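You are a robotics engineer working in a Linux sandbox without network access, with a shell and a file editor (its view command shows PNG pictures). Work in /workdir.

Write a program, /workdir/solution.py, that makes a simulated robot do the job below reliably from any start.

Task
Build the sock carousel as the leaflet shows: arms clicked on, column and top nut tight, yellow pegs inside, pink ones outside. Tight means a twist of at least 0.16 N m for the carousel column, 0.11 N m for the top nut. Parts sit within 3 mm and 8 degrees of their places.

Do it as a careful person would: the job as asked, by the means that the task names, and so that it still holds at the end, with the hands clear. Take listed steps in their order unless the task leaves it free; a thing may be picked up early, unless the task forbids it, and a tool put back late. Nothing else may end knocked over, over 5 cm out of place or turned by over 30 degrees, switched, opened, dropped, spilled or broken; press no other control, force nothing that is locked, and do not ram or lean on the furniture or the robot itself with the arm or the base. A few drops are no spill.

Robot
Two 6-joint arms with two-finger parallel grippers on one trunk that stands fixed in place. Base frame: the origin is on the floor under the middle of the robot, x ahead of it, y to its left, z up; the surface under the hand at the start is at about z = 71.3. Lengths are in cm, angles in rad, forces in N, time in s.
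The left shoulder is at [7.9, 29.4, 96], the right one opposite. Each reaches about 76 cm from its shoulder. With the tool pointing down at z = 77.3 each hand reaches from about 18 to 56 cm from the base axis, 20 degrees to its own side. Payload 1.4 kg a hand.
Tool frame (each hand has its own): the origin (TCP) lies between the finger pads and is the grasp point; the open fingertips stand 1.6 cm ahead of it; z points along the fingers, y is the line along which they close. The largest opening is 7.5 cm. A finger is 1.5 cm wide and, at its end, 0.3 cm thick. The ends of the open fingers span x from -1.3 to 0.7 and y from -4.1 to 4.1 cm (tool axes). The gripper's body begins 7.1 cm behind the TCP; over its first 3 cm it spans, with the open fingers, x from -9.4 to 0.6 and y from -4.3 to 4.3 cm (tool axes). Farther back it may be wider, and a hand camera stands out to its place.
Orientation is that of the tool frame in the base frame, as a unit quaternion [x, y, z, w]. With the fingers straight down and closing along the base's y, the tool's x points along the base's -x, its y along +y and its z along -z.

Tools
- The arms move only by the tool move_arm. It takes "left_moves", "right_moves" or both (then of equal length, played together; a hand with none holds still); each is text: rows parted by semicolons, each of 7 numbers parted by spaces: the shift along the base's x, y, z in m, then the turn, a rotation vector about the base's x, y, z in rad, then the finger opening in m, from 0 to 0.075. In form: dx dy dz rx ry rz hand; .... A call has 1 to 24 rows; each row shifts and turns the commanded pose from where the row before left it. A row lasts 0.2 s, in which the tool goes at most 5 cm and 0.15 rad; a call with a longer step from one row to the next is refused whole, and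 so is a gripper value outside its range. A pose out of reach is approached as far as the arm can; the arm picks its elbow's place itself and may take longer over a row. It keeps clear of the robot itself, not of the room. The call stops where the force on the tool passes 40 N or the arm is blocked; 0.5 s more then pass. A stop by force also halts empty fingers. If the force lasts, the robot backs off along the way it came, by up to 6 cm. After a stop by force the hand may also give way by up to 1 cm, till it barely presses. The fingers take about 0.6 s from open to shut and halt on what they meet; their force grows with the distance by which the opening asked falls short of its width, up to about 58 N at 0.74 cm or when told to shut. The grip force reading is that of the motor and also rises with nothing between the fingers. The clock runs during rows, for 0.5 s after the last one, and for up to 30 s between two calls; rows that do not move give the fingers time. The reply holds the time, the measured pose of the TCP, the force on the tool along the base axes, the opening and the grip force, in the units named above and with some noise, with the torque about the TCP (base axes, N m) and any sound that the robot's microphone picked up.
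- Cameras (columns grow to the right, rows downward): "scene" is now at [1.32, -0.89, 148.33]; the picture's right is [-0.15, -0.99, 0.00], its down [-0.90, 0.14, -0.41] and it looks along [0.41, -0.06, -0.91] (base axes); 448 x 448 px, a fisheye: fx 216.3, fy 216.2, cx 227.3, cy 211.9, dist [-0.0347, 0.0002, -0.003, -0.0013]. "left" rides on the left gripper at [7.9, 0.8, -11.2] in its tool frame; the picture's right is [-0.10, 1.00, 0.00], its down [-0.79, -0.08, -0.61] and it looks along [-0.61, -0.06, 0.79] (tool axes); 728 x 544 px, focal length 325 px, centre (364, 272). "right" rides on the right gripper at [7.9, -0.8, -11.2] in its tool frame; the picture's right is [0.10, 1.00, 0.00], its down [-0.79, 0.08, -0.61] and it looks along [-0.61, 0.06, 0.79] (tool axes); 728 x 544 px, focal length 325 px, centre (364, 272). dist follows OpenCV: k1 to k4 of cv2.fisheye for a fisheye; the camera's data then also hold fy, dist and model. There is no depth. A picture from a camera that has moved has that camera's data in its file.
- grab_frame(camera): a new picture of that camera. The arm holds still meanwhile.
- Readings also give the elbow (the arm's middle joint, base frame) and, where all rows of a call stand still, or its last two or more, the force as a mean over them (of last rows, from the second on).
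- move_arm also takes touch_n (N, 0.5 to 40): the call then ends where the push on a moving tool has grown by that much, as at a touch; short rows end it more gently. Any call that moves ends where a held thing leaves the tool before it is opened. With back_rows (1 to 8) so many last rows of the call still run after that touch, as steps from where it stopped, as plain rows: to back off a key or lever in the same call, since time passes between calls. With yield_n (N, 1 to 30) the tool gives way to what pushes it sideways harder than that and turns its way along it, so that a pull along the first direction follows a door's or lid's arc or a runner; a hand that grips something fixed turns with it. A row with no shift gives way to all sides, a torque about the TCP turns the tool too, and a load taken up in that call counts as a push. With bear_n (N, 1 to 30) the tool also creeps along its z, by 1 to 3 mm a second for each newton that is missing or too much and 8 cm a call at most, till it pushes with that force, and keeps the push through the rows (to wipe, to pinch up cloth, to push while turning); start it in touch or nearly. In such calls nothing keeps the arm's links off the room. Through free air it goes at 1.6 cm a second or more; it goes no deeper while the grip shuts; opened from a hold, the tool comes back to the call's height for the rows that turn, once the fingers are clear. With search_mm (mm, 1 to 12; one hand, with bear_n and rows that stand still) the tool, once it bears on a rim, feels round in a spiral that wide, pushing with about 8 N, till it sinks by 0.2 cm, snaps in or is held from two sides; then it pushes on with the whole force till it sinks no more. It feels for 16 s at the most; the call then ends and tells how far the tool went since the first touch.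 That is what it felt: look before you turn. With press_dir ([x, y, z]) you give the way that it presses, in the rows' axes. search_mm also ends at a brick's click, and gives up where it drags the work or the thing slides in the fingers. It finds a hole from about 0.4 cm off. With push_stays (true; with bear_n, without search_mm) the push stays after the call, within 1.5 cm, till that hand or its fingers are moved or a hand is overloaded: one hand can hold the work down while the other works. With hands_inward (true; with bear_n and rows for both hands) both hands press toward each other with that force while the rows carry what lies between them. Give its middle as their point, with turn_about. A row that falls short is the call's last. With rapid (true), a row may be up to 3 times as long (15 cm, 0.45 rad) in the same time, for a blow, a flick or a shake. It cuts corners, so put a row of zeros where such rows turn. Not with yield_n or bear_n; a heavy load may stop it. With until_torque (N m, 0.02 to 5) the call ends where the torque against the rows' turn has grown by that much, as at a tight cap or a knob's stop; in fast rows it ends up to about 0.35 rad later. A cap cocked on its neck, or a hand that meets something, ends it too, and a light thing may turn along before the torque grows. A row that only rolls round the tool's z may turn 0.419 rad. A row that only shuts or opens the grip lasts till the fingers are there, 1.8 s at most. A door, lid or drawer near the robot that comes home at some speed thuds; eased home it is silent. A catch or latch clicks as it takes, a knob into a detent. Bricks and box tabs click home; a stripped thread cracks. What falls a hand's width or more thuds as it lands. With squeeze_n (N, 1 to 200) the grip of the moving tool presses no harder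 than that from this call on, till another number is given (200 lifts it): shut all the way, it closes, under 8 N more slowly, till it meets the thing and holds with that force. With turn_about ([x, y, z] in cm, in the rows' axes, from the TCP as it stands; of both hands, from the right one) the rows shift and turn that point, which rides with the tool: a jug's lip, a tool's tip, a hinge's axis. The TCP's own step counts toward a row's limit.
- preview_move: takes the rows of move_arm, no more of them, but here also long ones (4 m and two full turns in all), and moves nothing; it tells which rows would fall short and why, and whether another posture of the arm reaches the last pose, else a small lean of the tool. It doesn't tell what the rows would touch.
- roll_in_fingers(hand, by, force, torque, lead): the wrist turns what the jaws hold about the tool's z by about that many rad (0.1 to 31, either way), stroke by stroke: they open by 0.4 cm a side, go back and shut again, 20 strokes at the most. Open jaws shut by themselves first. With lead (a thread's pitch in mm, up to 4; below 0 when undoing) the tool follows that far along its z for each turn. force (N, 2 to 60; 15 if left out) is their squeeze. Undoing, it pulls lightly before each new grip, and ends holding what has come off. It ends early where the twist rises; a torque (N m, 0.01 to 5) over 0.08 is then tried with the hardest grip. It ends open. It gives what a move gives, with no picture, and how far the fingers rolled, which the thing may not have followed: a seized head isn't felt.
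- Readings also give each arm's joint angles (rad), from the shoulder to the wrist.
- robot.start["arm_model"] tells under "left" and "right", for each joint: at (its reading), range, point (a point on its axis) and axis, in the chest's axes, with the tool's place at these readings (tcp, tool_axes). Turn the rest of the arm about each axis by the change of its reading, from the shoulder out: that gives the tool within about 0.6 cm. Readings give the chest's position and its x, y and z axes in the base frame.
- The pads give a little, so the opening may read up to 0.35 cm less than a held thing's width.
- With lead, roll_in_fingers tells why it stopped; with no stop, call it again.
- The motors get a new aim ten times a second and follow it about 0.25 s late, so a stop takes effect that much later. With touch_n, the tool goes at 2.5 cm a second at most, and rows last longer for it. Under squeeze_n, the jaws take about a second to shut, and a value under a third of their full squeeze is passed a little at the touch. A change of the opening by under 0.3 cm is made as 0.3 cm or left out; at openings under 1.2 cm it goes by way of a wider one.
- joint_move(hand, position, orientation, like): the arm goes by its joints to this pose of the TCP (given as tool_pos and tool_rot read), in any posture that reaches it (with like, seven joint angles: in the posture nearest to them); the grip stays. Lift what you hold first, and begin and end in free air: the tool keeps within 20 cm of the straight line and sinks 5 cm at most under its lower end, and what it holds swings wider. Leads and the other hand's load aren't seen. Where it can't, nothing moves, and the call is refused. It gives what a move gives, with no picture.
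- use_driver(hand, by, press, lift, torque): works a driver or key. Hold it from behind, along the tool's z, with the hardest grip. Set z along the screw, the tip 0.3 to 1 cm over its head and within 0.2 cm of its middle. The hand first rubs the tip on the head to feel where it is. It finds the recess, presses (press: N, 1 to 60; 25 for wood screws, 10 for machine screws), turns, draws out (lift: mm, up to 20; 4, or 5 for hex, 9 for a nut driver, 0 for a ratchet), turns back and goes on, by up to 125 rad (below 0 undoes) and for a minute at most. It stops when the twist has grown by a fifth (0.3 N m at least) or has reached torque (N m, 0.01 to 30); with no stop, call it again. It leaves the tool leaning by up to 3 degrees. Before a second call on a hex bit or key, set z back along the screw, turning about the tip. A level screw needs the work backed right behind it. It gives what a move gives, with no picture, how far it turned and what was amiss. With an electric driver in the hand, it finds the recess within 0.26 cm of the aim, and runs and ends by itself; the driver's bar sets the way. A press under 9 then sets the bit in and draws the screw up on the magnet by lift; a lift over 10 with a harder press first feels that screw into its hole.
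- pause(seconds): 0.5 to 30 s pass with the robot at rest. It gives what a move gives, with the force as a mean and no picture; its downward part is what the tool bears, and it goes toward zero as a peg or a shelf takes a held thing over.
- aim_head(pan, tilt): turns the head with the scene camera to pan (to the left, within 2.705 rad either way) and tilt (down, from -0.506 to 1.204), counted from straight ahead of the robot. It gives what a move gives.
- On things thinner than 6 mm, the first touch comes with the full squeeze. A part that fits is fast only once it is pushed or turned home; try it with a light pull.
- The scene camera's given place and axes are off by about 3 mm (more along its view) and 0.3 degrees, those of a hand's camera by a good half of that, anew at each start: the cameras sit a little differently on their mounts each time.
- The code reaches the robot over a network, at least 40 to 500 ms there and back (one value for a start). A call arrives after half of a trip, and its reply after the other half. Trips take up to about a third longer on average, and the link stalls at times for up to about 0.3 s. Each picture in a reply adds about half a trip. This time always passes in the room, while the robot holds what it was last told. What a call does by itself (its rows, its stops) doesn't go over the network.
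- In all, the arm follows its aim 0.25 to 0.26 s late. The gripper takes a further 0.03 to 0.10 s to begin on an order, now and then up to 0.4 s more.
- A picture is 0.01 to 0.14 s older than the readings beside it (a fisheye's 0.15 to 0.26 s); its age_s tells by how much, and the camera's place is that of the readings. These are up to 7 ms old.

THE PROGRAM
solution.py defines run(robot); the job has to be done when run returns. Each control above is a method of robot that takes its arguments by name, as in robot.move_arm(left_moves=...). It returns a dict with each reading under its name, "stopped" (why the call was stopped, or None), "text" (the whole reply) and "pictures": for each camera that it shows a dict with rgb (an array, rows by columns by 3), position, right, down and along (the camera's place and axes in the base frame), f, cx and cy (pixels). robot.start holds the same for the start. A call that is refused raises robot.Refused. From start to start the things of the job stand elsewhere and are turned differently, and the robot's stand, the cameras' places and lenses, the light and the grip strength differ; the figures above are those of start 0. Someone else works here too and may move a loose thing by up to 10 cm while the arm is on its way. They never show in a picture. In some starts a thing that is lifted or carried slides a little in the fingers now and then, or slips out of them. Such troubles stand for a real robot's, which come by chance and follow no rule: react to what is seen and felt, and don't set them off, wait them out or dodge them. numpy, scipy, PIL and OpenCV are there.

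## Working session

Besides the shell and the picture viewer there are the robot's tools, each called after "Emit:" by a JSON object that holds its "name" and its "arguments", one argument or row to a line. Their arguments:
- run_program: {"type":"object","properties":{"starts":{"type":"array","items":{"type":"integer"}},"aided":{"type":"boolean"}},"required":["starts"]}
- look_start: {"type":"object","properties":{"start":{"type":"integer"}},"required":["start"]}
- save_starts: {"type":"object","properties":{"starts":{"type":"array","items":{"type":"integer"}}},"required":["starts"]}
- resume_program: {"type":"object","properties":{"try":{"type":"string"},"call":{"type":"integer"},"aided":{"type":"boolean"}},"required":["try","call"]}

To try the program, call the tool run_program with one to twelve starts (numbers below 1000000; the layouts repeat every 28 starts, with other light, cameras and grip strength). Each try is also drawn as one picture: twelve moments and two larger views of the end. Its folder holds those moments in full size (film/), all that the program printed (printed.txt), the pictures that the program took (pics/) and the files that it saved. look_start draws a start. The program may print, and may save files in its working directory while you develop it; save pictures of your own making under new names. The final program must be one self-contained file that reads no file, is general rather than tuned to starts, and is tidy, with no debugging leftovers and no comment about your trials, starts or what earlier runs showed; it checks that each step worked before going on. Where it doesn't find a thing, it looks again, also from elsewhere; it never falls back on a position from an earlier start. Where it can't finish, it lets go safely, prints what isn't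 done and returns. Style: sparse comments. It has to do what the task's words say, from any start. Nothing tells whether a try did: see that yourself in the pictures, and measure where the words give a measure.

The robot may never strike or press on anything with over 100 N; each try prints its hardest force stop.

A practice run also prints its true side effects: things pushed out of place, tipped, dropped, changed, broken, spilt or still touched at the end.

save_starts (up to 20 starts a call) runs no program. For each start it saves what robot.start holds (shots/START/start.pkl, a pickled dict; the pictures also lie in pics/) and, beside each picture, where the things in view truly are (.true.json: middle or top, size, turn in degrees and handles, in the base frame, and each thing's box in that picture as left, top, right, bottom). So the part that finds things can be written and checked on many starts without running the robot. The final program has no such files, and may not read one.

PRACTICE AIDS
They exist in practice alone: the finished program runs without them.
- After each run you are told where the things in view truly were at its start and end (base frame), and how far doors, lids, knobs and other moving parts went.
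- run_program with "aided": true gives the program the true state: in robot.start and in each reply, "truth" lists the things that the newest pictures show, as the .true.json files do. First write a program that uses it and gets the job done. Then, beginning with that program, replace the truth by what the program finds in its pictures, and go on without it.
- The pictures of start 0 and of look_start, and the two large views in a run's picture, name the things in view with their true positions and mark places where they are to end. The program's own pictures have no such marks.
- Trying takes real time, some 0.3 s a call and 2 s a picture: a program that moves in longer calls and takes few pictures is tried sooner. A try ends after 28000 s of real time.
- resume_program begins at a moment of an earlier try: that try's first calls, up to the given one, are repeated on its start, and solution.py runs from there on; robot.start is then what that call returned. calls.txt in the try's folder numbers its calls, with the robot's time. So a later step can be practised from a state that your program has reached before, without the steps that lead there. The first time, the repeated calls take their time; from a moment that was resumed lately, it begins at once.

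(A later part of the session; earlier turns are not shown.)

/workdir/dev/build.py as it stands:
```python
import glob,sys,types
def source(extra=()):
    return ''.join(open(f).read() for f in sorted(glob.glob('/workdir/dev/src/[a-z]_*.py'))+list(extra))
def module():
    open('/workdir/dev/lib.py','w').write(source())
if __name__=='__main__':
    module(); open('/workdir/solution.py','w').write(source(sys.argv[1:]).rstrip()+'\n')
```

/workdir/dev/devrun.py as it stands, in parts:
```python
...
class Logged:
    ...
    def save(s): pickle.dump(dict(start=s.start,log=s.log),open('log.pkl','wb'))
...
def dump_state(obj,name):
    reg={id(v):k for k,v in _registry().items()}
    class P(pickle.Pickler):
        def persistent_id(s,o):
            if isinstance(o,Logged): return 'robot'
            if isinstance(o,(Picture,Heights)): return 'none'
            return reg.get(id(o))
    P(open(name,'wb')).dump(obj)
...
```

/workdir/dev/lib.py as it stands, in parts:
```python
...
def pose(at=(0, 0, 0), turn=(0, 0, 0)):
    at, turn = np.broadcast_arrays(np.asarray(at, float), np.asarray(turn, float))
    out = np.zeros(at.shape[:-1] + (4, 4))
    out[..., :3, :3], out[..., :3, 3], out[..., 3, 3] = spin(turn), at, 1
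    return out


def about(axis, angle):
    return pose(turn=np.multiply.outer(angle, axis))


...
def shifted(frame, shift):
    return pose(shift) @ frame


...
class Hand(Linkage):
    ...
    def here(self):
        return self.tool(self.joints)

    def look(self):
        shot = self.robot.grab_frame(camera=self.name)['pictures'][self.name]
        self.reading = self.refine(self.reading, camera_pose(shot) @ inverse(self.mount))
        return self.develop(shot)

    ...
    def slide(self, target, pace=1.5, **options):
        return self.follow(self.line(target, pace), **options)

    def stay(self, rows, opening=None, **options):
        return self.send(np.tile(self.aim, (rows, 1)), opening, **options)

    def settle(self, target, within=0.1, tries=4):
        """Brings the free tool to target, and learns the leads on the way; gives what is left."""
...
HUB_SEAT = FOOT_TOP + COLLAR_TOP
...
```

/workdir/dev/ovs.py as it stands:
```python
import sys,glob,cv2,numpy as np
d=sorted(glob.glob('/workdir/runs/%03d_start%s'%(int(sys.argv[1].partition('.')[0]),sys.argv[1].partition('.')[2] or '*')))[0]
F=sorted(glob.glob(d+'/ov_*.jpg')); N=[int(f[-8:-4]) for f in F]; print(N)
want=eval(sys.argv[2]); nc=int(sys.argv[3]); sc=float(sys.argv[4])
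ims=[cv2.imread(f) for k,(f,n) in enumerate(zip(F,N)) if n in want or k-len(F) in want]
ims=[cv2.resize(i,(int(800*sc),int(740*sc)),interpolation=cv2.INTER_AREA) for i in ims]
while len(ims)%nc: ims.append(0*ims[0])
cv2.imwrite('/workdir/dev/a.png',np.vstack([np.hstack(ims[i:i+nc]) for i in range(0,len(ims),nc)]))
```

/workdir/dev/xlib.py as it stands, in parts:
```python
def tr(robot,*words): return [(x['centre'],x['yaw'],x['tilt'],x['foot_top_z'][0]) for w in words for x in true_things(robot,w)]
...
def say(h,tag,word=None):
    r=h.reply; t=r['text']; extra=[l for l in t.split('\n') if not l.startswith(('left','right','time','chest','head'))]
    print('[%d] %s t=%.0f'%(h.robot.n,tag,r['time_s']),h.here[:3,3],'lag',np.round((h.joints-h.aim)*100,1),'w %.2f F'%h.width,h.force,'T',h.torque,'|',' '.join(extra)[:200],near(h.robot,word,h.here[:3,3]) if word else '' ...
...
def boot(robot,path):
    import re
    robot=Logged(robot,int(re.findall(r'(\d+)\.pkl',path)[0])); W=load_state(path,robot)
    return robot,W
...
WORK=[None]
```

Emit:
{"name": "resume_program", "arguments": {
  "try": "020_start1",
  "call": 219,
  "aided": true
}}

```text
start 1: the program ran to its end; ended at 385 s after 31 calls; force stops 0; side effects: none; picture: runs/022_start1/film.png
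truly, at the start (base frame, cm): weighted carousel foot middle [37.8, 6.1, 75.8], turned -91.0 degrees; carousel hub middle [48.3, -24.1, 75.1], turned -125.0 degrees; carousel arm middle [23.7, -17.2, 74.5], turned -106.0 degrees; carousel arm middle [30.4, -15.8, 74.5], turned -90.0 degrees; carousel arm middle [36.0, -13.1, 74.5], turned -89.0 degrees; carousel arm middle [46.2, -9.7, 74.5], turned -100.0 degrees; yellow sock peg middle [44.6, -32.5, 76.6], turned 139.0 degrees; yellow sock peg middle [20.9, -27.7, 76.6], turned 162.0 degrees; yellow sock peg middle [41.3, -15.9, 76.6], turned 88.0 degrees; yellow sock peg middle [38.8, -22.3, 76.6], turned 23.0 degrees; pink sock peg middle [32.1, -8.1, 76.6], turned 170.0 degrees; pink sock peg middle [41.5, -10.3, 76.6], turned 174.0 degrees; pink sock peg middle [47.9, -37.4, 76.6], turned -103.0 degrees; carousel column middle [26.3, -3.3, 75.6], turned -171.0 degrees; top nut middle [63.9, -34.8, 75.0], turned -179.0 degrees; peg block middle [32.5, -29.5, 75.2], turned -90.0 degrees
truly, at the end (base frame, cm): weighted carousel foot middle [37.8, 6.3, 75.8], turned -99.0 degrees; carousel hub middle [37.8, 6.3, 85.8], turned -101.0 degrees; carousel arm middle [23.7, -17.2, 74.5], turned -106.0 degrees; carousel arm middle [30.4, -15.8, 74.5], turned -90.0 degrees; carousel arm middle [36.0, -13.1, 74.5], turned -89.0 degrees; carousel arm middle [46.2, -9.7, 74.5], turned -100.0 degrees; yellow sock peg middle [44.6, -32.5, 76.6], turned 139.0 degrees; yellow sock peg middle [41.3, -15.9, 76.6], turned 88.0 degrees; yellow sock peg middle [38.8, -22.3, 76.6], turned 23.0 degrees; pink sock peg middle [32.1, -8.1, 76.6], turned 170.0 degrees; pink sock peg middle [24.1, -41.3, 76.6], turned -158.0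 degrees; pink sock peg middle [41.5, -10.3, 76.6], turned 174.0 degrees; pink sock peg middle [47.9, -37.4, 76.6], turned -103.0 degrees; carousel column middle [37.8, 6.3, 82.1], turned 79.0 degrees; top nut middle [63.9, -34.8, 75.0], turned -179.0 degrees; crank grip middle [43.5, 24.5, 75.7], turned 90.0 degrees
0.47114675401150646 right [0.35] True
pick miss [ 0.05 -0.05  0.02 -0.    0.01  0.  ]
[229] lifted t=364 [ 48.39 -24.23  80.68] lag [-0.9  2.2  2.  -2.2  1.2 -1.1] w 5.60 F [ 0.9 -0.5 -3.4] T [-0.02 -0.06  0.01] |  [([48.1, -24.1, 79.6], -125.0, 0, 78.6)]
   [231] met 0.46/186 0.82/159 seat [ 0.58 -0.01  1.88] dz -0.01 relerr [ 0.02 -0.01  0.05]
   [236] met 0.45/185 0.88/184 seat [ 0.64 -0.03  1.8 ] dz 0.04 relerr [ 0.04 -0.08  0.08]
 miss [  2.7    1.07 -36.32] [ 0.01 -0.02  0.  ]
   [239] met 0.49/185 0.85/187 seat [ 0.64 -0.03  1.77] dz 0.07 relerr [ 0.   -0.04  0.11]
 miss [ -0.97  -1.35 -38.57] [-0. -0.  0.]
   [242] met 0.48/185 0.85/184 seat [ 0.64 -0.03  1.77] dz -0.02 relerr [-0.05 -0.04  0.11]
 miss [  0.45   0.74 -37.59] [ 0.01  0.01 -0.  ]
[243] down 2.4 t=378 [38.08  6.39 89.12] lag [ 1.2 -1.9 -1.5  2.1  1.8  1.2] w 5.60 F [-1.4  1.   1.7] T [-0.07  0.05 -0.05] |  [([37.8, 6.5, 88.2], -108.0, 1, 87.1)]
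[244] down 1.4 t=379 [38.12  6.41 88.93] lag [ 1.1 -2.6 -3.6  4.7  1.7  1. ] w 5.60 F [0.6 3.1 9.2] T [-0.19  0.04 -0.05] |  [([37.9, 6.5, 88.0], -108.0, 0, 87.0)]
[245] down 0.4 t=380 [38.13  6.39 88.85] lag [ 1.1 -4.4 -4.1  5.9  1.6 -1.4] w 5.60 F [-0.6  1.2 12.7] T [-0.24 -0.03  0.01] |  [([37.9, 6.5, 88.0], -109.0, 0, 87.0)]
[246] down -0.2 t=382 [38.12  6.4  88.81] lag [ 0.9 -5.8 -3.9  6.3  1.6 -1.3] w 5.60 F [-1.2 -0.8 13.6] T [-0.2   0.    0.03] |  [([37.9, 6.5, 88.0], -109.0, 0, 87.0)]
[249] off t=385 [38.25  6.54 91.02] lag [ 0.6  2.8  1.9 -2.8  0.8 -1. ] w 7.50 F [ 0.2 -0.1 -1.8] T [ 0.02 -0.1   0.06] |  [([37.8, 6.3, 85.8], -101.0, 0, 84.7)]
0.7135126861161085 [38.22  6.29 74.06] 53.72211936944017
```

```bash
cd /workdir && python3 dev/ovs.py 22 "[242,250]" 2 1
```

```text
[231, 236, 239, 242, 250]
```

View /workdir/dev/a.png

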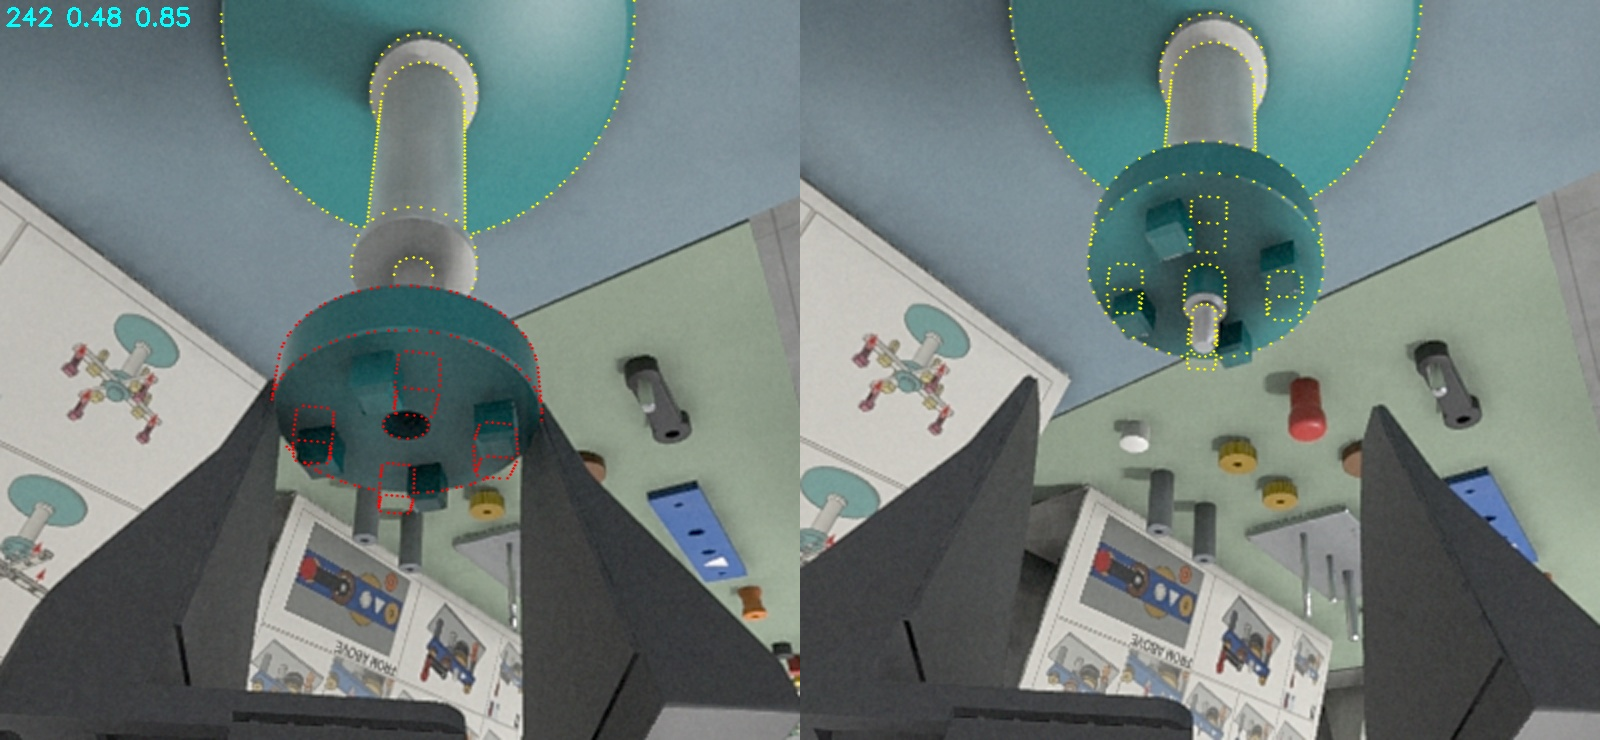

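```bash
cd /workdir && cat > dev/x7.py <<'E'
def run(robot):
    robot,W=boot(robot,'/workdir/runs/022_start1/state_250.pkl')
    try:
        WORK[0]=W; C=W.carousel; h=W.hands[1]
        t=shifted(h.here,-(h.here[2,3]-74-HUB_SEAT-1.8)*Z)
        h.settle(shifted(t,2.5*Z),0.2); h.slide(t,0.8); h.stay(1,0); say(h,'shut','hub')
        t=h.here; c=C.frame[:3,3]
        for a in (0.15,0.3,0.5):
            h.slide(pose(c)@about(Z,-a)@pose(-c)@t,0.6); say(h,'turn','hub'); print(tr(robot,'column','foot'))
        h.stay(3,7.5); say(h,'open','hub'); h.slide(shifted(h.here,2.5*Z)); say(h,'up','hub'); h.look()
        dump_state(W,'state_%d.pkl'%robot.n)
    except Exception: traceback.print_exc(file=sys.stdout)
    robot.save()
E
python3 dev/build.py dev/devrun.py dev/xlib.py dev/x7.py
```

```text
(no output)
```

Emit:
{"name": "resume_program", "arguments": {
  "try": "022_start1",
  "call": 250,
  "aided": true
}}

```text
start 1: the program ran to its end; ended at 397 s after 10 calls; force stops 0; side effects: none; picture: runs/023_start1/film.png
truly, at the start (base frame, cm): weighted carousel foot middle [37.8, 6.1, 75.8], turned -91.0 degrees; carousel hub middle [48.3, -24.1, 75.1], turned -125.0 degrees; carousel arm middle [23.7, -17.2, 74.5], turned -106.0 degrees; carousel arm middle [30.4, -15.8, 74.5], turned -90.0 degrees; carousel arm middle [36.0, -13.1, 74.5], turned -89.0 degrees; carousel arm middle [46.2, -9.7, 74.5], turned -100.0 degrees; yellow sock peg middle [44.6, -32.5, 76.6], turned 139.0 degrees; yellow sock peg middle [20.9, -27.7, 76.6], turned 162.0 degrees; yellow sock peg middle [41.3, -15.9, 76.6], turned 88.0 degrees; yellow sock peg middle [38.8, -22.3, 76.6], turned 23.0 degrees; pink sock peg middle [32.1, -8.1, 76.6],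 turned 170.0 degrees; pink sock peg middle [41.5, -10.3, 76.6], turned 174.0 degrees; pink sock peg middle [47.9, -37.4, 76.6], turned -103.0 degrees; carousel column middle [26.3, -3.3, 75.6], turned -171.0 degrees; top nut middle [63.9, -34.8, 75.0], turned -179.0 degrees; peg block middle [32.5, -29.5, 75.2], turned -90.0 degrees
truly, at the end (base frame, cm): weighted carousel foot middle [37.8, 6.3, 75.8], turned -99.0 degrees; carousel hub middle [37.8, 6.3, 85.8], turned -134.0 degrees; carousel arm middle [23.7, -17.2, 74.5], turned -106.0 degrees; carousel arm middle [30.4, -15.8, 74.5], turned -90.0 degrees; carousel arm middle [36.0, -13.1, 74.5], turned -89.0 degrees; carousel arm middle [46.2, -9.7, 74.5], turned -100.0 degrees; yellow sock peg middle [44.6, -32.5, 76.6], turned 139.0 degrees; yellow sock peg middle [20.9, -27.7, 76.6], turned 162.0 degrees; yellow sock peg middle [41.3, -15.9, 76.6], turned 88.0 degrees; yellow sock peg middle [38.8, -22.3, 76.6], turned 23.0 degrees; pink sock peg middle [32.1, -8.1, 76.6], turned 170.0 degrees; pink sock peg middle [24.1, -41.3, 76.6], turned -158.0 degrees; pink sock peg middle [41.5, -10.3, 76.6], turned 174.0 degrees; pink sock peg middle [47.9, -37.4, 76.6], turned -103.0 degrees; carousel column middle [37.8, 6.3, 82.1], turned 79.0 degrees; crank grip middle [43.5, 24.5, 75.7], turned 90.0 degrees
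[254] shut t=391 [38.23  6.33 86.41] lag [ 0.4 -2.6 -0.3  0.6  1.4 -1. ] w 5.62 F [-0.36 -0.21  1.8 ] T [-0.05  0.02  0.01] |  [([37.8, 6.3, 85.8], -106.0, 0, 84.7)]
[255] turn t=392 [38.25  6.33 86.41] lag [-0.9 -2.3 -0.3  0.5 -2.4 -3.3] w 5.62 F [-2.1 -3.5  3.2] T [-0.04 -0.04  0.08] |  [([37.8, 6.3, 85.8], -113.0, 0, 84.7)]
[([37.8, 6.3, 82.1], 79.0, 0, 76.2), ([37.8, 6.3, 75.8], -99.0, 0, 74.0)]
[256] turn t=393 [38.3   6.34 86.44] lag [-0.9 -1.7  0.8 -0.5 -2.2 -3.1] w 5.62 F [-4.  -5.1 -0.5] T [ 0.06 -0.04  0.06] |  [([37.8, 6.2, 85.8], -122.0, 0, 84.7)]
[([37.8, 6.3, 82.1], 79.0, 0, 76.2), ([37.8, 6.3, 75.8], -99.0, 0, 74.0)]
[257] turn t=394 [38.33  6.35 86.44] lag [-1.1 -1.9  1.1 -1.1 -2.7 -3.6] w 5.62 F [-2.5 -4.1  1.2] T [ 0.05 -0.03  0.06] |  [([37.8, 6.3, 85.8], -133.0, 0, 84.7)]
[([37.8, 6.3, 82.1], 79.0, 0, 76.2), ([37.8, 6.3, 75.8], -99.0, 0, 74.0)]
[258] open t=396 [38.4   6.29 86.48] lag [-1.3 -2.   1.2 -1.  -2.4 -2. ] w 7.50 F [0.01 0.21 0.46] T [ 0.03  0.06 -0.01] |  [([37.8, 6.3, 85.8], -134.0, 0, 84.7)]
[259] up t=397 [38.6   6.61 89.31] lag [-0.5  2.4  1.8 -2.7 -1.  -0.9] w 7.50 F [ 0.3  0.1 -2.2] T [ 0.05 -0.06  0.06] |  [([37.8, 6.3, 85.8], -134.0, 0, 84.7)]
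```

```bash
cd /workdir; ls; ls dev dev/src runs; wc -l dev/src/*.py; cat dev/src/a_geom.py dev/src/b_shapes.py
```

```text
dev
pics
runs
shots
solution.py
start0
dev:
a.png
an1.py
b.png
ba0.py
ba1.pkl
ba1.py
base.py
build.py
calfit.py
coarse.pkl
colstat.py
devrun.py
ed.py
explore1.py
explore2.py
explore3.py
explore4.py
explore5.py
explore6.py
film.py
fit0.py
kin.py
lay.py
lay0.png
lay1.png
lib.py
models0.py
ortho.py
ov.py
ov0.py
ovs.py
p
plot.py
pnp.py
pnp6.pkl
pnp7.1.pkl
pnp7.10.pkl
pnp7.17.pkl
rect.py
sheet.py
src
survey.py
survey0.png
survey1.png
survey2.png
t_map.py
t_room.py
txt.py
x1.py
x2.py
x3.py
x4.py
x5.py
x6.py
x7.py
xlib.py
zoom.py

dev/src:
a_geom.py
b_shapes.py
c_vision.py
d_arm.py
e_space.py
f_hand.py
g_job.py
h_build.py

runs:
002_start1
004_start10
005_start9
006_start9
007_start1
007_start10
007_start17
008_start9
009_start0
009_start13
009_start14
009_start15
009_start19
009_start5
010_start1
011_start1
012_start1
013_start1
014_start1
015_start1
016_start1
017_start1
018_start1
019_start1
020_start1
021_start1
022_start1
023_start1
  104 dev/src/a_geom.py
  162 dev/src/b_shapes.py
  349 dev/src/c_vision.py
  284 dev/src/d_arm.py
  143 dev/src/e_space.py
  162 dev/src/f_hand.py
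  208 dev/src/g_job.py
   88 dev/src/h_build.py
 1500 total
"""Builds the sock carousel: column, hub, four arms, top nut, yellow pegs inside, pink pegs outside.

Lengths are in cm and angles in rad. A pose is a 4 x 4 matrix in the base frame.
"""
from dataclasses import dataclass, field

import cv2
import numpy as np
from scipy.spatial.transform import Rotation

PI = np.pi
X, Y, Z = np.eye(3)
TABLE = 74.0


# ---------------------------------------------------------------- geometry

def spin(vector):
    vector = np.asarray(vector, float)
    return Rotation.from_rotvec(vector.reshape(-1, 3)).as_matrix().reshape(vector.shape[:-1] + (3, 3))


def angles(matrix):
    return Rotation.from_matrix(matrix.reshape(-1, 3, 3)).as_rotvec().reshape(matrix.shape[:-1])


def pose(at=(0, 0, 0), turn=(0, 0, 0)):
    at, turn = np.broadcast_arrays(np.asarray(at, float), np.asarray(turn, float))
    out = np.zeros(at.shape[:-1] + (4, 4))
    out[..., :3, :3], out[..., :3, 3], out[..., 3, 3] = spin(turn), at, 1
    return out


def about(axis, angle):
    return pose(turn=np.multiply.outer(angle, axis))


def inverse(frame):
    return np.linalg.inv(frame)


def carry(frame, points):
    return points @ np.swapaxes(frame[..., :3, :3], -1, -2) + frame[..., None, :3, 3]


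def point(frame, local):
    return frame[..., :3, :3] @ np.asarray(local, float) + frame[..., :3, 3]


def nudge(frame, step):
    """Shifts a pose and turns it about its own origin, both along the base axes."""
    step = np.asarray(step, float)
    out = pose(frame[..., :3, 3] + step[..., :3], step[..., 3:])
    out[..., :3, :3] = out[..., :3, :3] @ frame[..., :3, :3]
    return out


def shifted(frame, shift):
    return pose(shift) @ frame


def gap(frame, origin):
    """The step that nudges origin into frame."""
    turn = frame[..., :3, :3] @ np.swapaxes(origin[..., :3, :3], -1, -2)
    return np.concatenate([frame[..., :3, 3] - origin[..., :3, 3], angles(turn)], -1)


def length(vector):
    return np.linalg.norm(vector, axis=-1)


def unit(vector):
    return vector / (length(vector)[..., None] + 1e-12)


def skew(vector):
    return np.swapaxes(np.cross(vector[..., None, :], np.eye(3)), -1, -2)


def lever(arm):
    """Takes a step about one point to the same step about the point that lies arm away."""
    out = np.tile(np.eye(6), arm.shape[:-1] + (1, 1))
    out[..., :3, 3:] = -skew(arm)
    return out


def both(rotation):
    out = np.zeros(rotation.shape[:-2] + (6, 6))
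    out[..., :3, :3] = out[..., 3:, 3:] = rotation
    return out


def heading(vector):
    return np.arctan2(vector[..., 1], vector[..., 0])


def wrap(angle, period=2 * PI):
    return (angle + period / 2) % period - period / 2


def outward(angle):
    return np.stack([np.cos(angle), np.sin(angle), np.zeros_like(angle)], -1)


# ---------------------------------------------------------------- the parts

def ring(radius, z, sides=32):
    return radius * outward(np.arange(sides) * 2 * PI / sides) + z * Z


def oblong(half_x, half_y, z, x=0.0, y=0.0):
    return np.array([[x + a * half_x, y + b * half_y, z] for a, b in ((1, -1), (1, 1), (-1, 1), (-1, -1))])


class Shape:
    """Convex solids, each lofted through level outlines, with the edges that a picture can show."""

    def __init__(self):
        self.solids, self.planes, self.holes, self.edge_list = [], [], [], []

    def solid(self, *levels, creases=(), outline=True):
        levels = np.array(levels)
        following = np.roll(levels, -1, 1)
        sides = unit(np.cross(following[:-1] - levels[:-1], levels[1:] - levels[:-1]))
        top = np.tile(Z, (1, levels.shape[1], 1))
        faces = np.concatenate([-top, sides, top])
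        for i, k in np.ndindex(levels.shape[:2]):
            if outline or i in creases:
                self.edge_list.append((levels[i, k], following[i, k], faces[i, k], faces[i + 1, k], i in creases))
            if outline and i + 1 < len(levels):
                self.edge_list.append((levels[i, k], levels[i + 1, k], sides[i, k - 1], sides[i, k], False))
        self.solids.append(levels.reshape(-1, 3))
        self.planes.append((np.vstack([sides.reshape(-1, 3), -Z, Z]),
                            np.r_[(sides * levels[:-1]).sum(2).ravel(), -levels[0, 0, 2], levels[-1, 0, 2]]))
        return self.finish()

    def hole(self, rim, facing=Z):
        self.holes.append((rim, facing))
        self.edge_list += [(a, b, facing, facing, True) for a, b in zip(rim, np.roll(rim, -1, 0))]
        return self.finish()

    def add(self, other, frame):
        turn, at = frame[:3, :3], frame[:3, 3]
        self.solids += [carry(frame, solid) for solid in other.solids]
        self.planes += [(normals @ turn.T, offsets + normals @ turn.T @ at) for normals, offsets in other.planes]
        self.edge_list += [(turn @ a + at, turn @ b + at, turn @ face_a, turn @ face_b, crease)
                           for a, b, face_a, face_b, crease in other.edge_list]
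        return self.finish()

    def finish(self):
        self.start, self.end, self.face_a, self.face_b, self.crease = map(np.array, zip(*self.edge_list))
        self.corners = np.vstack(self.solids)
        self.middle = (self.corners.min(0) + self.corners.max(0)) / 2
        self.radius = length(self.corners - self.middle).max()
        return self

    def hides(self, points, eye, margin=-0.01):
        hidden = np.zeros(len(points), bool)
        for normals, offsets in self.planes:
            slope = (eye - points) @ normals.T + 1e-12
            reach = (offsets + margin - points @ normals.T) / slope
            hidden |= np.where(slope < 0, reach, 0).max(1) < np.where(slope > 0, reach, 1).min(1)
        return hidden

    def edges(self, eye, step):
        """Points on the edges seen from eye, with the edges' directions."""
        sight = eye - (self.start + self.end) / 2
        a, b = (sight * self.face_a).sum(1) > 0, (sight * self.face_b).sum(1) > 0
        shown = np.flatnonzero((a != b) | (self.crease & a & b))
        span = self.end[shown] - self.start[shown]
        count = np.maximum(1, np.round(length(span) / step - 1)).astype(int)
        index = np.repeat(np.arange(len(shown)), count)
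        share = (np.arange(len(index)) - (np.cumsum(count) - count)[index] + 1) / (count[index] + 1)
        points = self.start[shown][index] + span[index] * share[:, None]
        free = ~self.hides(points, eye)
        return points[free], unit(span)[index][free], np.minimum(1, length(span) / count / step)[index][free]

    def on_table(self, frame):
        return shifted(frame, (TABLE - carry(frame, self.corners)[:, 2].min()) * Z)


FOOT_TOP, STUD_TOP = 2.2, 3.6
COLLAR_TOP, SPINDLE_TOP, COLUMN_TOP = 8.5, 10.75, 11.9
HUB_TOP, PIN_TOP, PIN_RADIUS = 1.13, 2.1, 1.95
ARM_TOP, ARM_END, PIN_HOLE = 1.0, 4.9, -4.03
PEG_HOLES = {'yellow': -0.03, 'pink': 3.67}
PEG_NECK, PEG_TOP = 4.1, 5.3
NUT_TOP = 2.0


def foot_shape():
    return (Shape().solid(ring(6.6, 0, 64), ring(6.6, 1.18, 64), ring(6.4, 1.38, 64), ring(2, FOOT_TOP, 64))
            .solid(ring(0.38, FOOT_TOP, 12), ring(0.38, STUD_TOP - 0.1, 12), ring(0.28, STUD_TOP, 12)))


def column_shape():
    return (Shape().solid(ring(1.69, 0), ring(1.69, 0.4), ring(1.32, 0.93))
            .solid(ring(1.32, 0.93), ring(1.32, 7.8))
            .solid(ring(1.32, 7.8), ring(1.61, 8.05), ring(1.61, COLLAR_TOP))
            .solid(ring(0.5, COLLAR_TOP, 16), ring(0.5, SPINDLE_TOP - 0.2, 16), ring(0.33, SPINDLE_TOP, 16))
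            .solid(ring(0.28, SPINDLE_TOP, 12), ring(0.28, COLUMN_TOP, 12)))


def hub_shape():
    shape = Shape().solid(ring(2.9, 0, 48), ring(2.9, HUB_TOP, 48), creases=[1])
    for x, y, _ in ring(PIN_RADIUS, 0, 4):
        shape.solid(oblong(0.38, 0.38, HUB_TOP, x, y), oblong(0.38, 0.38, PIN_TOP - 0.1, x, y),
                    oblong(0.28, 0.28, PIN_TOP, x, y), creases=[0, 1])
    return shape.hole(ring(0.5, HUB_TOP, 16)).hole(ring(0.5, 0, 16), -Z)


def arm_shape():
    shape = Shape().solid(oblong(ARM_END, 0.9, 0), oblong(ARM_END, 0.9, ARM_TOP), creases=[1], outline=False)
    shape.hole(oblong(0.42, 0.42, ARM_TOP, PIN_HOLE))
    for x in PEG_HOLES.values():
        shape.hole(oblong(0.64, 0.44, ARM_TOP, x))
    return shape


def nut_shape():
    return (Shape().solid(ring(2.6, 0, 48), ring(2.6, 0.28, 48), creases=[1])
            .solid(ring(1.3, 0.28), ring(1.3, NUT_TOP), creases=[0]))


def peg_shape():
    return (Shape().solid(oblong(0.3, 0.37, 0), oblong(0.59, 0.38, 0.66), oblong(0.59, 0.38, PEG_NECK))
            .solid(oblong(0.92, 0.62, PEG_NECK), oblong(0.99, 0.69, PEG_NECK + 0.07),
                   oblong(0.99, 0.69, PEG_TOP - 0.07), oblong(0.92, 0.62, PEG_TOP)))


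@dataclass(eq=False)
class Kind:
    """rests: the ways it lies on a table, each with the yaws to try and a handicap; fold: its symmetry about z."""
    name: str
    colour: str
    count: int
    shape: Shape
    fold: int
    rests: list

    def like(self, frame, model):
        """The same pose, turned by the part's symmetry to lie nearest to model."""
        local = frame[:3, :3].T @ model[:3, :3]
        angle = np.arctan2(local[1, 0] - local[0, 1], local[0, 0] + local[1, 1])
        return frame @ about(Z, angle - wrap(angle, 2 * PI / self.fold) if self.fold else angle)


def yaws(count, span):
    return np.arange(count) * span / count


UPRIGHT, FLIPPED = np.eye(4), about(X, PI)
PEG_RESTS = [(UPRIGHT, yaws(12, PI), 0), (about(X, PI / 2 - 0.07), yaws(24, 2 * PI), 0.04),
             (about(Y, PI / 2 - 0.115), yaws(24, 2 * PI), 0.06)]
FOOT = Kind('foot', 'teal', 1, foot_shape(), 0, [(UPRIGHT, [0], 0)])
COLUMN = Kind('column', 'white', 1, column_shape(), 0,
              [(about(Y, PI / 2 + 0.01), yaws(36, 2 * PI), 0), (UPRIGHT, [0], 0)])
HUB = Kind('hub', 'teal', 1, hub_shape(), 4, [(UPRIGHT, yaws(8, PI / 2), 0)])
ARM = Kind('arm', 'white', 4, arm_shape(), 1, [(UPRIGHT, yaws(48, 2 * PI), 0)])
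NUT = Kind('nut', 'teal', 1, nut_shape(), 0, [(UPRIGHT, [0], 0)])
PEGS = {colour: Kind(colour + ' peg', colour, 4, peg_shape(), 2, PEG_RESTS) for colour in PEG_HOLES}
BLOCK = Kind('peg block', 'wood', 1, Shape().solid(oblong(4.5, 9, 0), oblong(4.5, 9, 2.4), creases=[1]), 2,
             [(UPRIGHT, yaws(30, PI), 0)])
KINDS = [FOOT, COLUMN, HUB, ARM, NUT, *PEGS.values(), BLOCK]
```

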